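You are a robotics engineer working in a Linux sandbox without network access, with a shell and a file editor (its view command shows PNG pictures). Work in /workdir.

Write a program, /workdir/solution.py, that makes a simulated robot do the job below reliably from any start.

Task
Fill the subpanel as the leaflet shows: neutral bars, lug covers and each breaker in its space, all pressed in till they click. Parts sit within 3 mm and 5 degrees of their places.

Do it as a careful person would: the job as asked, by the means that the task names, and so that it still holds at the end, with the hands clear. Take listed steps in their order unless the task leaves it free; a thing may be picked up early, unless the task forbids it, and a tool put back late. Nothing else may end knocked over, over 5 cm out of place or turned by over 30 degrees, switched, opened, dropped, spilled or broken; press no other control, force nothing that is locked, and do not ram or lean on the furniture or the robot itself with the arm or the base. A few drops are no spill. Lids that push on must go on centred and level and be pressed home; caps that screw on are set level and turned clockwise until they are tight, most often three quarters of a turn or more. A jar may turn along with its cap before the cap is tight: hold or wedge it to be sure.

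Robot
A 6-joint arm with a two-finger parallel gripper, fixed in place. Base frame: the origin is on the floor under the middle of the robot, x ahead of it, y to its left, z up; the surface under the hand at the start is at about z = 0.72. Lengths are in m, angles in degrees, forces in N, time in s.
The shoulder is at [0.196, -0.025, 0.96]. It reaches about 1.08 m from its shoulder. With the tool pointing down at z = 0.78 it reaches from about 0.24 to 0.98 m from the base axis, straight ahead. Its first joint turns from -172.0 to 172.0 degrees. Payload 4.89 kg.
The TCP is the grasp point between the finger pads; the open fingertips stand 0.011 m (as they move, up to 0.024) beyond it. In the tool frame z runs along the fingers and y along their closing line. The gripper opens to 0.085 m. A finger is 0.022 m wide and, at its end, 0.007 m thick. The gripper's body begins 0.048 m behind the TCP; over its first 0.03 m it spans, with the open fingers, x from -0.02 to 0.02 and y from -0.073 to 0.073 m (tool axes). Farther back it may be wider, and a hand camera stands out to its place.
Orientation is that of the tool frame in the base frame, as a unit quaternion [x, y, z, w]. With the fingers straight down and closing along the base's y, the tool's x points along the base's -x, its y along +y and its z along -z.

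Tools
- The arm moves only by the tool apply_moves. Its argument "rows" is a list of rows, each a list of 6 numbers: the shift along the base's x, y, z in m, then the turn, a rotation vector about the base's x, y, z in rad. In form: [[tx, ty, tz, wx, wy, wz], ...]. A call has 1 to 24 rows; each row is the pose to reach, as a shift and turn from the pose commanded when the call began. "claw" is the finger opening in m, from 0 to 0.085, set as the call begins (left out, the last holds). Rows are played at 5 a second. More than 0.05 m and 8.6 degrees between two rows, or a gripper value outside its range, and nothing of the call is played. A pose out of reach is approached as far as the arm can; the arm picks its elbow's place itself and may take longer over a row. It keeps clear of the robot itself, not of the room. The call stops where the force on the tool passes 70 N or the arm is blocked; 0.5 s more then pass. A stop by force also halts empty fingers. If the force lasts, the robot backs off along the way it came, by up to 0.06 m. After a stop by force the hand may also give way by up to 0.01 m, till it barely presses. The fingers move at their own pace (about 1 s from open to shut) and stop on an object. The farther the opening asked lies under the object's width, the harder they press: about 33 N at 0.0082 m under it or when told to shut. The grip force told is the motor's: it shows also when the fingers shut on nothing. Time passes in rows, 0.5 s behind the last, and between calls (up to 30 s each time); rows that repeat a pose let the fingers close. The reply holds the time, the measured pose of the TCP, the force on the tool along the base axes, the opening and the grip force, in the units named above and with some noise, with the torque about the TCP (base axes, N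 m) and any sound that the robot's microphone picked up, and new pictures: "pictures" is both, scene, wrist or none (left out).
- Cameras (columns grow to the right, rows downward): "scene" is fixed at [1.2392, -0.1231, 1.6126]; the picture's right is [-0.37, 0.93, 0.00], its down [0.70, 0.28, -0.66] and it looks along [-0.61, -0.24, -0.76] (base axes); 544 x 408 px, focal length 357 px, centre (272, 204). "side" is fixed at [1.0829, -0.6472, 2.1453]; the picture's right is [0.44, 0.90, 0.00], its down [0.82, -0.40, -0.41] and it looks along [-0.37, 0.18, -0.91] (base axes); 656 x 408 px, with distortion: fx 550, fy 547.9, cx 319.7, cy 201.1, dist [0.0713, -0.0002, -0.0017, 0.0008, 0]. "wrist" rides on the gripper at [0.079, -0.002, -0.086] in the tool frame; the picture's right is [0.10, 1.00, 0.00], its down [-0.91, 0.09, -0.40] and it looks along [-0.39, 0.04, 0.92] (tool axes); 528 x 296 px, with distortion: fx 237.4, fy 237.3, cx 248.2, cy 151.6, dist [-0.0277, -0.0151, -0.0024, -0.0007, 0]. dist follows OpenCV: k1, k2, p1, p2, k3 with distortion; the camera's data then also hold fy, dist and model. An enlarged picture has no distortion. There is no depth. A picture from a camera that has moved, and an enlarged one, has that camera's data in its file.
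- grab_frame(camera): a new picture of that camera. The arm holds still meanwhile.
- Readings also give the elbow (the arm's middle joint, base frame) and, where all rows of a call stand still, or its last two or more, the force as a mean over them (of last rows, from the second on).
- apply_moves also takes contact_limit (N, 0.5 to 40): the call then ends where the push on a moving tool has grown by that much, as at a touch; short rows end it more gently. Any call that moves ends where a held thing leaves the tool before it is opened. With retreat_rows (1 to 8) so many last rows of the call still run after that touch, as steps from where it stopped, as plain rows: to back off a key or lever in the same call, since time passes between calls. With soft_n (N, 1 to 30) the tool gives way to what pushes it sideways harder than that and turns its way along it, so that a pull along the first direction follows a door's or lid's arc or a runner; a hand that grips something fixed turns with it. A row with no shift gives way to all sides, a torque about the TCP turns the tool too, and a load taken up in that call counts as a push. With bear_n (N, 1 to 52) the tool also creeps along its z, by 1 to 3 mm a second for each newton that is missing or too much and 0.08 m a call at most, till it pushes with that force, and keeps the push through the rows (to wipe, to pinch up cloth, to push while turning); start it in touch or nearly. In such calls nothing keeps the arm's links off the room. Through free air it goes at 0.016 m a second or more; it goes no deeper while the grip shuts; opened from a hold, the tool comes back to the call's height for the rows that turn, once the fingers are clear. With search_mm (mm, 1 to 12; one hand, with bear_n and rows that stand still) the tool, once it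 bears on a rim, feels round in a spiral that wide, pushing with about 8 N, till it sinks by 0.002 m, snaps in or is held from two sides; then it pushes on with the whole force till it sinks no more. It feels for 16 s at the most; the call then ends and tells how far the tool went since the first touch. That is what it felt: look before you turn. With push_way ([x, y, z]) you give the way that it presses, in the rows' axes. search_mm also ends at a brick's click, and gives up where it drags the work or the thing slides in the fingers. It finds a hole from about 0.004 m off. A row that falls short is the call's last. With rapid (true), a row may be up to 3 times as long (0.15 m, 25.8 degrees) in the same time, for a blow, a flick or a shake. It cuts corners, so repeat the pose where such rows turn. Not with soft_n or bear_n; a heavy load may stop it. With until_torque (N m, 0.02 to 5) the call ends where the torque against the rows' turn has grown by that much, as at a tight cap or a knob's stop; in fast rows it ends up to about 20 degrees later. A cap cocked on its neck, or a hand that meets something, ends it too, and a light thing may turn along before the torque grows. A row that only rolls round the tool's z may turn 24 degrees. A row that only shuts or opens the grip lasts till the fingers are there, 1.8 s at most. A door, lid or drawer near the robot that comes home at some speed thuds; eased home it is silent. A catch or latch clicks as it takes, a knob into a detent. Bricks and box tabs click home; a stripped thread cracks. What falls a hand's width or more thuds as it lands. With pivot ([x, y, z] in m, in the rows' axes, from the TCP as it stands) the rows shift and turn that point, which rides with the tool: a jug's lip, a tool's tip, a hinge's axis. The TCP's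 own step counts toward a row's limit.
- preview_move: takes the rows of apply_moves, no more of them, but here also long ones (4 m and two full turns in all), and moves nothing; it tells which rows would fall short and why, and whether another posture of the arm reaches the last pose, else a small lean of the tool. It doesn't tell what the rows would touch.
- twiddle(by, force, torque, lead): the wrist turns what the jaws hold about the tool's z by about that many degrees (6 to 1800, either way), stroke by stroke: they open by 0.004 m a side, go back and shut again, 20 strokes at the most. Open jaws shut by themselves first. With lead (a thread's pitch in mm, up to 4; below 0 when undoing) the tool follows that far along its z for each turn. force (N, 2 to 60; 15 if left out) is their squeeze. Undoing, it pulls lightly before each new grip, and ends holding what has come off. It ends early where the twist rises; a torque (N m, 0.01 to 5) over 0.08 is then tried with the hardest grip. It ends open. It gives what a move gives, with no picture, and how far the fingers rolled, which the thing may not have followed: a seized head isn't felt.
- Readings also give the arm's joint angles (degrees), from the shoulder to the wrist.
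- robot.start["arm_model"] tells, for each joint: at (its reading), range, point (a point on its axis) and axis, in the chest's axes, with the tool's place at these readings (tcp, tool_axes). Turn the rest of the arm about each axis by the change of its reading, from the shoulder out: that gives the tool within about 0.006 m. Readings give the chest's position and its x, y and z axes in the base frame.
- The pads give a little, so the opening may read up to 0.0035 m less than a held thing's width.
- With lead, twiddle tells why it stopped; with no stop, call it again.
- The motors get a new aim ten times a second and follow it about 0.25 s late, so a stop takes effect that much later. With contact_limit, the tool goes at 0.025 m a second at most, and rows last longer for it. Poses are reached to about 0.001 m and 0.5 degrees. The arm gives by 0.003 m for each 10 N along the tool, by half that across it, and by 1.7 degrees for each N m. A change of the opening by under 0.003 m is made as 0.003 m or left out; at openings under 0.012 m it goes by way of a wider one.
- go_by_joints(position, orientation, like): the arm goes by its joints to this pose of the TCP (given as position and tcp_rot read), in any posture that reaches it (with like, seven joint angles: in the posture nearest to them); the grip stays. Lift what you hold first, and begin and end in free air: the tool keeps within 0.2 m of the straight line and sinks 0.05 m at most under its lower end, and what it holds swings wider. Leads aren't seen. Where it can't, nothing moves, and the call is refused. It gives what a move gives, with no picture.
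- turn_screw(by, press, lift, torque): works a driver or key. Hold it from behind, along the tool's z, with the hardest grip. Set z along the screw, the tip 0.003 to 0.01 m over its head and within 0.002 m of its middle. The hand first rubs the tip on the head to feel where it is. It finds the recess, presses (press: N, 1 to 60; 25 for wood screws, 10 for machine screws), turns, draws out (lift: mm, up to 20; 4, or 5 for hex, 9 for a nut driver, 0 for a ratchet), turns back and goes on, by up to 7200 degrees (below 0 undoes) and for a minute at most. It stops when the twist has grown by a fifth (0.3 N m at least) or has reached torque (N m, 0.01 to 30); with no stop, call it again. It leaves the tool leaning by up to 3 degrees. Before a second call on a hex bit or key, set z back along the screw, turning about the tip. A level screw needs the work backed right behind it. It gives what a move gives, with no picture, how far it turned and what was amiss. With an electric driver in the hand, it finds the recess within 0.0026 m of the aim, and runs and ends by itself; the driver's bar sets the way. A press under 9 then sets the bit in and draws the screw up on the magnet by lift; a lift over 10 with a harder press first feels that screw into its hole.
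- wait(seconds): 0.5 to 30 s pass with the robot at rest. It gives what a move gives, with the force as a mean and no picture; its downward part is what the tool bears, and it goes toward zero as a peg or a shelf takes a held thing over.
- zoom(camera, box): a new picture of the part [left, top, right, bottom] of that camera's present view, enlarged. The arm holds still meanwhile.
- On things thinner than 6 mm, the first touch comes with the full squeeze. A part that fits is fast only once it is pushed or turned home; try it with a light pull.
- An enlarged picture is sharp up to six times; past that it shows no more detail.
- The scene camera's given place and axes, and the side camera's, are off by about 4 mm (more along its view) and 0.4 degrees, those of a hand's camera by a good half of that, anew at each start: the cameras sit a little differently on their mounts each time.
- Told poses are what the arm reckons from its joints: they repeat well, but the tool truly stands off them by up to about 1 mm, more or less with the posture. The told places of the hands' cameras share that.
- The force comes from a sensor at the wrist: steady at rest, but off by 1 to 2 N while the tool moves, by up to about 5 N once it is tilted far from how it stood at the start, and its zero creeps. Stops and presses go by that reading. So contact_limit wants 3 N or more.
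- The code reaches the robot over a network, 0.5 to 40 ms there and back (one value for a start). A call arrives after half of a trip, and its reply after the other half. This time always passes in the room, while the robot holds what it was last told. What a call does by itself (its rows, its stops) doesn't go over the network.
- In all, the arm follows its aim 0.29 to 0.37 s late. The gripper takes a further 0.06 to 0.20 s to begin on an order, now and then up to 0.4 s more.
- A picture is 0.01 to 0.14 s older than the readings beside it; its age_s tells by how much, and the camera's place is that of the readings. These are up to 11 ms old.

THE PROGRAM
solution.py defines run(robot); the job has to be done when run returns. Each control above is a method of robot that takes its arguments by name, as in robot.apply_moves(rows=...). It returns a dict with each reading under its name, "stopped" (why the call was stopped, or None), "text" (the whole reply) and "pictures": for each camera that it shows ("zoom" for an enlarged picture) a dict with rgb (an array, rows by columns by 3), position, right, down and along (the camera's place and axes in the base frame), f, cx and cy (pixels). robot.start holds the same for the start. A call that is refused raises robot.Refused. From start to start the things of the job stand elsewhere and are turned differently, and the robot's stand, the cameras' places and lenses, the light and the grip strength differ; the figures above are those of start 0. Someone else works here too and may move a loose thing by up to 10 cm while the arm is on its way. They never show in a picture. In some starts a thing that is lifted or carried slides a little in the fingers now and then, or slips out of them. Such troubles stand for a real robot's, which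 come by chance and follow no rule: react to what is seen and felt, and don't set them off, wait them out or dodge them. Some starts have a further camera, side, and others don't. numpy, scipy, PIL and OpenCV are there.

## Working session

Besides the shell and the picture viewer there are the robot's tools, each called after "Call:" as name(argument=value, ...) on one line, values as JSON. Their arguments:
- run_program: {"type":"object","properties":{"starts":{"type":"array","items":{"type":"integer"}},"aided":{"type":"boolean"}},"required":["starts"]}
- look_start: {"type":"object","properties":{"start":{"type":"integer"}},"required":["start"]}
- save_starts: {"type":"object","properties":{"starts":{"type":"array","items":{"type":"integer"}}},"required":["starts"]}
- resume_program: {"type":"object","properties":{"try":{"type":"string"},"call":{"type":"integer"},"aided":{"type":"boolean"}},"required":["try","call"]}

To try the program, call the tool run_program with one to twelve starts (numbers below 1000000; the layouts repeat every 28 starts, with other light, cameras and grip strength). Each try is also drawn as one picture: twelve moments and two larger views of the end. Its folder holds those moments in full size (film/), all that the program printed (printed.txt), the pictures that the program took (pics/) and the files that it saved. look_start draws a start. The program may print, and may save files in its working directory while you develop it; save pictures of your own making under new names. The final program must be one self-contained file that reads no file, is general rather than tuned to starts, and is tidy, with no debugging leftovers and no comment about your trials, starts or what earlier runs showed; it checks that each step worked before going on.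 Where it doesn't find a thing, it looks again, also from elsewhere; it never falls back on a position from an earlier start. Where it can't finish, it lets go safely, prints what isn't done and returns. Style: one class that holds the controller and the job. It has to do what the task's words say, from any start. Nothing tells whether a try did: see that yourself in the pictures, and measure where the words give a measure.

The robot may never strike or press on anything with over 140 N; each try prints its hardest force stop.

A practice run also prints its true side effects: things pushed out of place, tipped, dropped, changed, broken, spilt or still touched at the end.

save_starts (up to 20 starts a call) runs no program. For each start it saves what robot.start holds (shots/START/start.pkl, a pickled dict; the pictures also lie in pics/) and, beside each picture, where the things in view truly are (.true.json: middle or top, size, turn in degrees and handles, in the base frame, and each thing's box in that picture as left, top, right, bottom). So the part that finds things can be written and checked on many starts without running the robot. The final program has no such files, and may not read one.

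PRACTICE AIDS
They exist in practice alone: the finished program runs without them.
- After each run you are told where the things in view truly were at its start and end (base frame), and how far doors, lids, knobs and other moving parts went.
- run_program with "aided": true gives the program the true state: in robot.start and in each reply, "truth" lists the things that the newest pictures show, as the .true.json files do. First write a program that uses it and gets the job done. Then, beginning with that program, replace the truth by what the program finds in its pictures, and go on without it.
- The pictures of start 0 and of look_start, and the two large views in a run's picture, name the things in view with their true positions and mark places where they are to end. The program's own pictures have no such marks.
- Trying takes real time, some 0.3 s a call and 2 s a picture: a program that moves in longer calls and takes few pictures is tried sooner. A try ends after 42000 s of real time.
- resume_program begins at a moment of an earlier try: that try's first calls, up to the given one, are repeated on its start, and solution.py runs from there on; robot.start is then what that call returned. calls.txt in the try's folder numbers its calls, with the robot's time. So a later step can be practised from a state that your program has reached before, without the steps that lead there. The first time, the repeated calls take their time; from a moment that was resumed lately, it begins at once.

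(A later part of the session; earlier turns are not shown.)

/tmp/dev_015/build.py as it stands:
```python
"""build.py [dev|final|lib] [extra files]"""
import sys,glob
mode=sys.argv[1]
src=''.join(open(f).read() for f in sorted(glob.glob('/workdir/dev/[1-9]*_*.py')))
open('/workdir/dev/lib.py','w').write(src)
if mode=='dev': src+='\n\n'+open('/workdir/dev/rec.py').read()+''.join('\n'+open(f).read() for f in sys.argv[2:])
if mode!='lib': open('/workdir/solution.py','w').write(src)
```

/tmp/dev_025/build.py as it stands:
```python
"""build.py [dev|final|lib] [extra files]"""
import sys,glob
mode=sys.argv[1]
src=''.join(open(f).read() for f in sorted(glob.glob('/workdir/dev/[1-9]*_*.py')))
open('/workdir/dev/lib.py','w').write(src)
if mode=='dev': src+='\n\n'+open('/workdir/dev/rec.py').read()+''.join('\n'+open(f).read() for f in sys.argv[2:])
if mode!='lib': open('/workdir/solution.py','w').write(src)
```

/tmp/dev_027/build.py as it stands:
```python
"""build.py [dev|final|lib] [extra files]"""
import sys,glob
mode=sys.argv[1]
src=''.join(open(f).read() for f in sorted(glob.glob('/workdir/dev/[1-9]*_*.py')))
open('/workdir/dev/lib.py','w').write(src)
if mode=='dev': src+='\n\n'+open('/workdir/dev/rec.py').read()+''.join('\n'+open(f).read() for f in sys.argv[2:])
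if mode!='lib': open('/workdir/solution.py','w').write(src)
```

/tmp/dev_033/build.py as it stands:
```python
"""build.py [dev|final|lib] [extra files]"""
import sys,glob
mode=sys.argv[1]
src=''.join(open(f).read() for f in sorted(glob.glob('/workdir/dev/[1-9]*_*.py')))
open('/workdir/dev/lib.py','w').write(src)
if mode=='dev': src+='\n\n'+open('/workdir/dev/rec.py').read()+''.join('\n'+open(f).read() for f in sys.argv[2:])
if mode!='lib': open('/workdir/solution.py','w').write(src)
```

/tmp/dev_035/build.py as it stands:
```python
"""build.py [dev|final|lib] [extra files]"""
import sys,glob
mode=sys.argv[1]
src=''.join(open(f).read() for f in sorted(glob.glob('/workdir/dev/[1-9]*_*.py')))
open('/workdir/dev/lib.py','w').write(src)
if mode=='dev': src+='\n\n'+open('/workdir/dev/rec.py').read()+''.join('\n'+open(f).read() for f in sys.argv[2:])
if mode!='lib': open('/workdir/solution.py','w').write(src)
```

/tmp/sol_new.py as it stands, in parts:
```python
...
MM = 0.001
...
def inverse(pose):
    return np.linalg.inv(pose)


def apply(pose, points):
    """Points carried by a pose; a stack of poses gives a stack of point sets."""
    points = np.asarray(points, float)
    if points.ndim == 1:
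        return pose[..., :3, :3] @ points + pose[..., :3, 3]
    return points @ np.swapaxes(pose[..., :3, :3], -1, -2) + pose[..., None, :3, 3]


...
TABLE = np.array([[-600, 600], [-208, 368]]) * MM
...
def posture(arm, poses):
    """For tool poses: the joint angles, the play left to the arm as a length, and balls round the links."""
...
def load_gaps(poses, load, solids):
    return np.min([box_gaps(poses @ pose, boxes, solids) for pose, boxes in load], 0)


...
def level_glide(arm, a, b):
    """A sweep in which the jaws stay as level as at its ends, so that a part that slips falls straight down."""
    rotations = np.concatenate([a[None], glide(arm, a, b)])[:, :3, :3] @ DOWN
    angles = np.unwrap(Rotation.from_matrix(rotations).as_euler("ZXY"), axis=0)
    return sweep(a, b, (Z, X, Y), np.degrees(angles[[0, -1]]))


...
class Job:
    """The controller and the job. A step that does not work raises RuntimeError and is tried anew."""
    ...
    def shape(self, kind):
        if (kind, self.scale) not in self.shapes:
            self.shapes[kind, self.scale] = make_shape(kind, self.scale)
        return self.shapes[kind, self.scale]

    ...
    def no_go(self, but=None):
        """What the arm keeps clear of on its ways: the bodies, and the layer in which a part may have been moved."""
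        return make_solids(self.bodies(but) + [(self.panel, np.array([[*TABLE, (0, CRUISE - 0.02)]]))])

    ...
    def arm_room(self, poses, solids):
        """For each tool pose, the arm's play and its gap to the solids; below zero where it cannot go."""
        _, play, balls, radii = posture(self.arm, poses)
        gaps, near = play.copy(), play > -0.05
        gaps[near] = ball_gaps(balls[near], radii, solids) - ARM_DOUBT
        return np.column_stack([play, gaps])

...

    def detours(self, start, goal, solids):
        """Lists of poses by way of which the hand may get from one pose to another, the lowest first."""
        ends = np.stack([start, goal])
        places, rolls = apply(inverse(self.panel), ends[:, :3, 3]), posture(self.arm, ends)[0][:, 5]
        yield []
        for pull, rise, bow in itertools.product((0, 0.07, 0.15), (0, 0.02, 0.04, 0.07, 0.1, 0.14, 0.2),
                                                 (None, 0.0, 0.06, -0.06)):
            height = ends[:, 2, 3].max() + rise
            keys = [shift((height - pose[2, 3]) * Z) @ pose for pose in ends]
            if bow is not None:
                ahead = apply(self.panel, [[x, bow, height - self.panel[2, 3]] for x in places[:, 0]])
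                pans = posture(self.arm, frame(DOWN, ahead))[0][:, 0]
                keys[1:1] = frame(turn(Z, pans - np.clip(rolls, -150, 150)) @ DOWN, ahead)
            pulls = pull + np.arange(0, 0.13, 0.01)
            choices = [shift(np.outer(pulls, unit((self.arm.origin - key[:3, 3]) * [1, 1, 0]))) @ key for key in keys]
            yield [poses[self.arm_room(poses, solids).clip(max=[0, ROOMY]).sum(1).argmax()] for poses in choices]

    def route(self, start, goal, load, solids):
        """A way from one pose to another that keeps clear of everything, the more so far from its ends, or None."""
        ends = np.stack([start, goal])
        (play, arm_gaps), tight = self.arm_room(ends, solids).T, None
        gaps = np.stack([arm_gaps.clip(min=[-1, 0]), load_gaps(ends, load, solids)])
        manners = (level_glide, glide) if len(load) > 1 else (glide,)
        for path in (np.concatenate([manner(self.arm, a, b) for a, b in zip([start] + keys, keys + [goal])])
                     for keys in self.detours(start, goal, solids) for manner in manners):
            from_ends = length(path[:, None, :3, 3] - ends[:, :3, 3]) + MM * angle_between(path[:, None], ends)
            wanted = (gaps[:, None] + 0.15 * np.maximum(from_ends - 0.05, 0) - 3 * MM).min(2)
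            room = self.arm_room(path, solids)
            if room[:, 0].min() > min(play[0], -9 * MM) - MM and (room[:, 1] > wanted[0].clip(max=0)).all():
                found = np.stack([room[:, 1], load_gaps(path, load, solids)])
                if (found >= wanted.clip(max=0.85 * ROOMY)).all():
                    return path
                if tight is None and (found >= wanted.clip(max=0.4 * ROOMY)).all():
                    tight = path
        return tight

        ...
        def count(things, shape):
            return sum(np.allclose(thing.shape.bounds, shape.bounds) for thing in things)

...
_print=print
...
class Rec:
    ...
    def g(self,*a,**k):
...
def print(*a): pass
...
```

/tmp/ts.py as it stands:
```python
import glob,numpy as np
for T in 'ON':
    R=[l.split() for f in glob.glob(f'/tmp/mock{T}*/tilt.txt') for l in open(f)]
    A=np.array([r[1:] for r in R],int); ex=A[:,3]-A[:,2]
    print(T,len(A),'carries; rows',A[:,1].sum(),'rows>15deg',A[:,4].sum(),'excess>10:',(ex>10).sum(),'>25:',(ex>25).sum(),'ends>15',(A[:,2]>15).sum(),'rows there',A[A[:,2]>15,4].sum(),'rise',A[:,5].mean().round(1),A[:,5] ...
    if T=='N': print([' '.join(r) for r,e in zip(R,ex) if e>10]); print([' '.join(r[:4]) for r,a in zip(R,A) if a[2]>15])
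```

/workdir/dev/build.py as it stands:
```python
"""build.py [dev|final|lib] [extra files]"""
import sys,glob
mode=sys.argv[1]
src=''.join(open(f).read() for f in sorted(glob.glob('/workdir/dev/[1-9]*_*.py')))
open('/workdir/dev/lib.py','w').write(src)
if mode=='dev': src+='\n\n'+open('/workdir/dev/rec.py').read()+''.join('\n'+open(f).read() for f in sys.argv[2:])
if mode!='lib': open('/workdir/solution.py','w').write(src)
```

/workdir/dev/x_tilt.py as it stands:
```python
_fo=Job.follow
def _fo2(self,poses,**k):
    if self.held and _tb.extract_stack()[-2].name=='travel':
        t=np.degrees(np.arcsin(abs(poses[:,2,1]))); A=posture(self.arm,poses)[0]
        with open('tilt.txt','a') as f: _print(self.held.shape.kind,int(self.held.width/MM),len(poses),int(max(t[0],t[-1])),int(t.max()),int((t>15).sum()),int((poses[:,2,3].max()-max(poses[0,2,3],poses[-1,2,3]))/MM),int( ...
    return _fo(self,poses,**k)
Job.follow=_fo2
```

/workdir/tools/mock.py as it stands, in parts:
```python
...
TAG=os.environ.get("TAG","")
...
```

```bash
cd /workdir && cp /tmp/solution_035.py solution.py && cat > /tmp/x_why.py <<'E'
_tr=Job.travel
def _tr2(self,goal,stops=()):
    if self.held and not len(stops):
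        load,solids=self.load(),self.no_go(); p=self.route(self.tool,goal,load,solids)
        if p is not None and abs(p[:,2,1]).max()>.3:
            q=level_glide(self.arm,self.tool,goal); r=self.arm_room(q,solids); g=load_gaps(q,load,solids); A=posture(self.arm,q)[0]
            with open('why.txt','a') as f: _print(self.held.shape.kind,len(q),'play',int(r[:,0].min()/MM),A[r[:,0].argmin()].astype(int),'%.1f'%(r[:,0].argmin()/len(q)),'gap',(r[[0,r[:,1].argmin(),-1],1]/MM).astype(int),'load',(g[[0,g.argmin(),-1]]/MM).astype(int),file=f)
    return _tr(self,goal,stops)
Job.travel=_tr2
E
python3 dev/build.py dev dev/x_full.py dev/x_tilt.py /tmp/x_why.py && cp solution.py /tmp/sol_new.py; cp /tmp/solution_035.py solution.py; rm -rf /tmp/mockN*
export OMP_NUM_THREADS=1 OPENBLAS_NUM_THREADS=1
(SOL=/tmp/sol_new.py TAG=N timeout 560 python3 tools/mock.py 4 5 8 9 12 15 21 > /tmp/mn2.txt 2>&1 &) ; SOL=/tmp/sol_new.py TAG=N timeout 560 python3 tools/mock.py 23 24 27 10 25 6 > /tmp/mn.txt 2>&1; sleep 15; cat /tmp/mockN*/why.txt
```

```text
white 48 play 39 [-108   52   67   90   34   55] 1.0 gap [37  6 44] load [21  8 19]
bar 63 play 34 [ -32   49   62   55   66 -165] 1.0 gap [132  50 110] load [19  8 30]
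bar 67 play 18 [ -22   48   62   52   70 -168] 1.0 gap [119  28  96] load [19  9 30]
blue 75 play -60 [-107   80    0   47   63   56] 0.1 gap [ 21 -80  79] load [24 10 19]
cover 39 play 45 [ 11  44  87 134 134  85] 1.0 gap [ 75 -19 108] load [18  7 19]
red 78 play -60 [ -1  81   0  45 102 -16] 0.7 gap [ 52 -60  55] load [21 11 19]
bar 55 play -26 [-111   23  103   94   59 -141] 0.8 gap [76 53 94] load [19  7 30]
bar 66 play 36 [-83  17 116 138  93  37] 0.4 gap [81 40 43] load [19  9 30]
bar 49 play -5 [-109   32   97  136   56  -77] 0.7 gap [59 52 52] load [18  7 30]
white 61 play -22 [-114   31   98  126   64  -98] 0.8 gap [54 53 62] load [21 10 19]
white 26 play 90 [-92  42  69 108  78 -17] 0.4 gap [ 76  76 111] load [24  5 19]
bar 31 play -11 [-106   24  100  104   74   37] 0.6 gap [64 58 58] load [29  4 19]
white 61 play -21 [-109   23  107  114   67 -128] 0.8 gap [60 60 73] load [19  8 19]
bar 54 play 55 [ 10  48  64  57 119 160] 1.0 gap [143  53 131] load [19  6 30]
blue 64 play -4 [-113   36   91  122   60 -100] 0.8 gap [30 26 51] load [21 10 19]
white 60 play -15 [-113   33   95  127   66  -94] 0.8 gap [43 41 51] load [21 10 19]
```

```bash
cd /workdir && python3 - <<'E'
s=open('dev/7_job.py').read()
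def rep(a,b):
    global s
    assert s.count(a)==1,a
    s=s.replace(a,b)
rep('''        manners = (level_glide, glide) if len(load) > 1 else (glide,)
        for path in (np.concatenate([manner(self.arm, a, b) for a, b in zip([start] + keys, keys + [goal])])
                     for keys in self.detours(start, goal, solids) for manner in manners):
''','''        for path in self.paths(start, goal, solids, laden=len(load) > 1):
''')
rep('''    def detours(self, start, goal, solids):
        """Lists of poses by way of which the hand may get from one pose to another, the lowest first."""
''','''    def detours(self, start, goal, solids, insets, rises):
        """Lists of poses, drawn in and raised by so much, by way of which the hand may get from one pose to another."""
''')
rep('''        for pull, rise, bow in itertools.product((0, 0.07, 0.15), (0, 0.02, 0.04, 0.07, 0.1, 0.14, 0.2),
                                                 (None, 0.0, 0.06, -0.06)):
''','''        for inset, rise, bow in itertools.product(insets, rises, (None, 0.0, 0.06, -0.06)):
''')
rep("pulls = pull + np.arange","pulls = inset + np.arange")
rep('''    def route(self, start''','''    def paths(self, start, goal, solids, laden):
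        """The ways to try from one pose to another: the lowest first and, with a part, those with level jaws."""
        plans = [(level_glide, (0,), (0, 0.015, 0.03))] if laden else []
        for manner, insets, rises in plans + [(glide, (0, 0.07, 0.15), (0, 0.02, 0.04, 0.07, 0.1, 0.14, 0.2))]:
            for keys in self.detours(start, goal, solids, insets, rises):
                yield np.concatenate([manner(self.arm, a, b) for a, b in zip([start] + keys, keys + [goal])])

    def route(self, start''')
open('dev/7_job.py','w').write(s)
s=open('dev/x_tilt.py').read()
s=s.replace(",file=f)",",*inl,file=f)").replace("        with open","        P=apply(inverse(self.panel),poses[:,:3,3]); d=np.minimum(P[:,:2]-TABLE[:,0],TABLE[:,1]-P[:,:2]).min(1)/MM; inl=int(min(d[0],d[-1])),int(d.min())\n        with open")
open('dev/x_tilt.py','w').write(s)
open('/tmp/ts.py','a').write("    print('nearer the edge than the ends:',[tuple(map(int,a[7:])) for a in A if a[8]<min(a[7]-8,120)])\n")
E
cat > /tmp/cmp.sh <<'E'
cd /workdir; python3 dev/build.py dev dev/x_full.py dev/x_tilt.py /tmp/x_why.py && cp solution.py /tmp/sol_new.py; sed 's/laden=len(load) > 1/laden=False/' solution.py > /tmp/sol_old.py; cp /tmp/solution_035.py solution.py; rm -rf /tmp/mockN* /tmp/mockO*
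S="4 5 8 9 12 15 21 23 24 27 10 2 25 6"
export OMP_NUM_THREADS=1 OPENBLAS_NUM_THREADS=1
SOL=/tmp/sol_old.py TAG=O timeout 560 python3 tools/mock.py $S > /tmp/mo.txt 2>&1 &
SOL=/tmp/sol_new.py TAG=N timeout 560 python3 tools/mock.py $S > /tmp/mn.txt 2>&1; wait; paste <(cut -d' ' -f1-4 /tmp/mo.txt) <(cut -d' ' -f2-4 /tmp/mn.txt) | tr '\n' ';'; echo; python3 /tmp/ts.py
E
bash /tmp/cmp.sh
```

```text
4 16/16 5s c309	16/16 5s c308;5 16/16 22s c343	16/16 22s c342;8 16/16 4s c330	16/16 4s c327;9 16/16 20s c372	16/16 21s c370;12 16/16 6s c338	16/16 6s c334;15 16/17 6s c319	16/17 6s c317;21 16/16 5s c316	16/16 5s c314;23 16/16 5s c331	16/16 6s c329;24 16/16 17s c343	16/16 17s c343;27 16/16 3s c303	16/16 3s c301;10 16/16 4s c312	16/16 4s c310;2 15/16 98s c399	15/16 97s c395;25 16/16 19s c359	16/16 19s c355;6 16/16 5s c325	16/16 5s c322;
O 317 carries; rows 8946 rows>15deg 968 excess>10: 55 >25: 36 ends>15 3 rows there 36 rise 7.0 26 joint step 10
nearer the edge than the ends: [(118, 101), (117, 99)]
N 317 carries; rows 8401 rows>15deg 37 excess>10: 1 >25: 1 ends>15 3 rows there 14 rise 5.6 26 joint step 11
['red 73 36 0 46 23 26 5 85 85']
['white 41 17 21', 'cover 25 26 22', 'blue 74 46 17']
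nearer the edge than the ends: [(117, 99), (118, 101)]
```

```bash
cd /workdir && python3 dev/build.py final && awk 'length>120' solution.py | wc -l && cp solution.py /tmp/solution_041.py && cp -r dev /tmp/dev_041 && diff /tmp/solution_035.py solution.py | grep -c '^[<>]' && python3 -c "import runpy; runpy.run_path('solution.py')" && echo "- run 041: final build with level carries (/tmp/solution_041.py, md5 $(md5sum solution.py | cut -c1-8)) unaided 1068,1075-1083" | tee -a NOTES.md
```

```text
0
41
- run 041: final build with level carries (/tmp/solution_041.py, md5 0ccc03cb) unaided 1068,1075-1083
```

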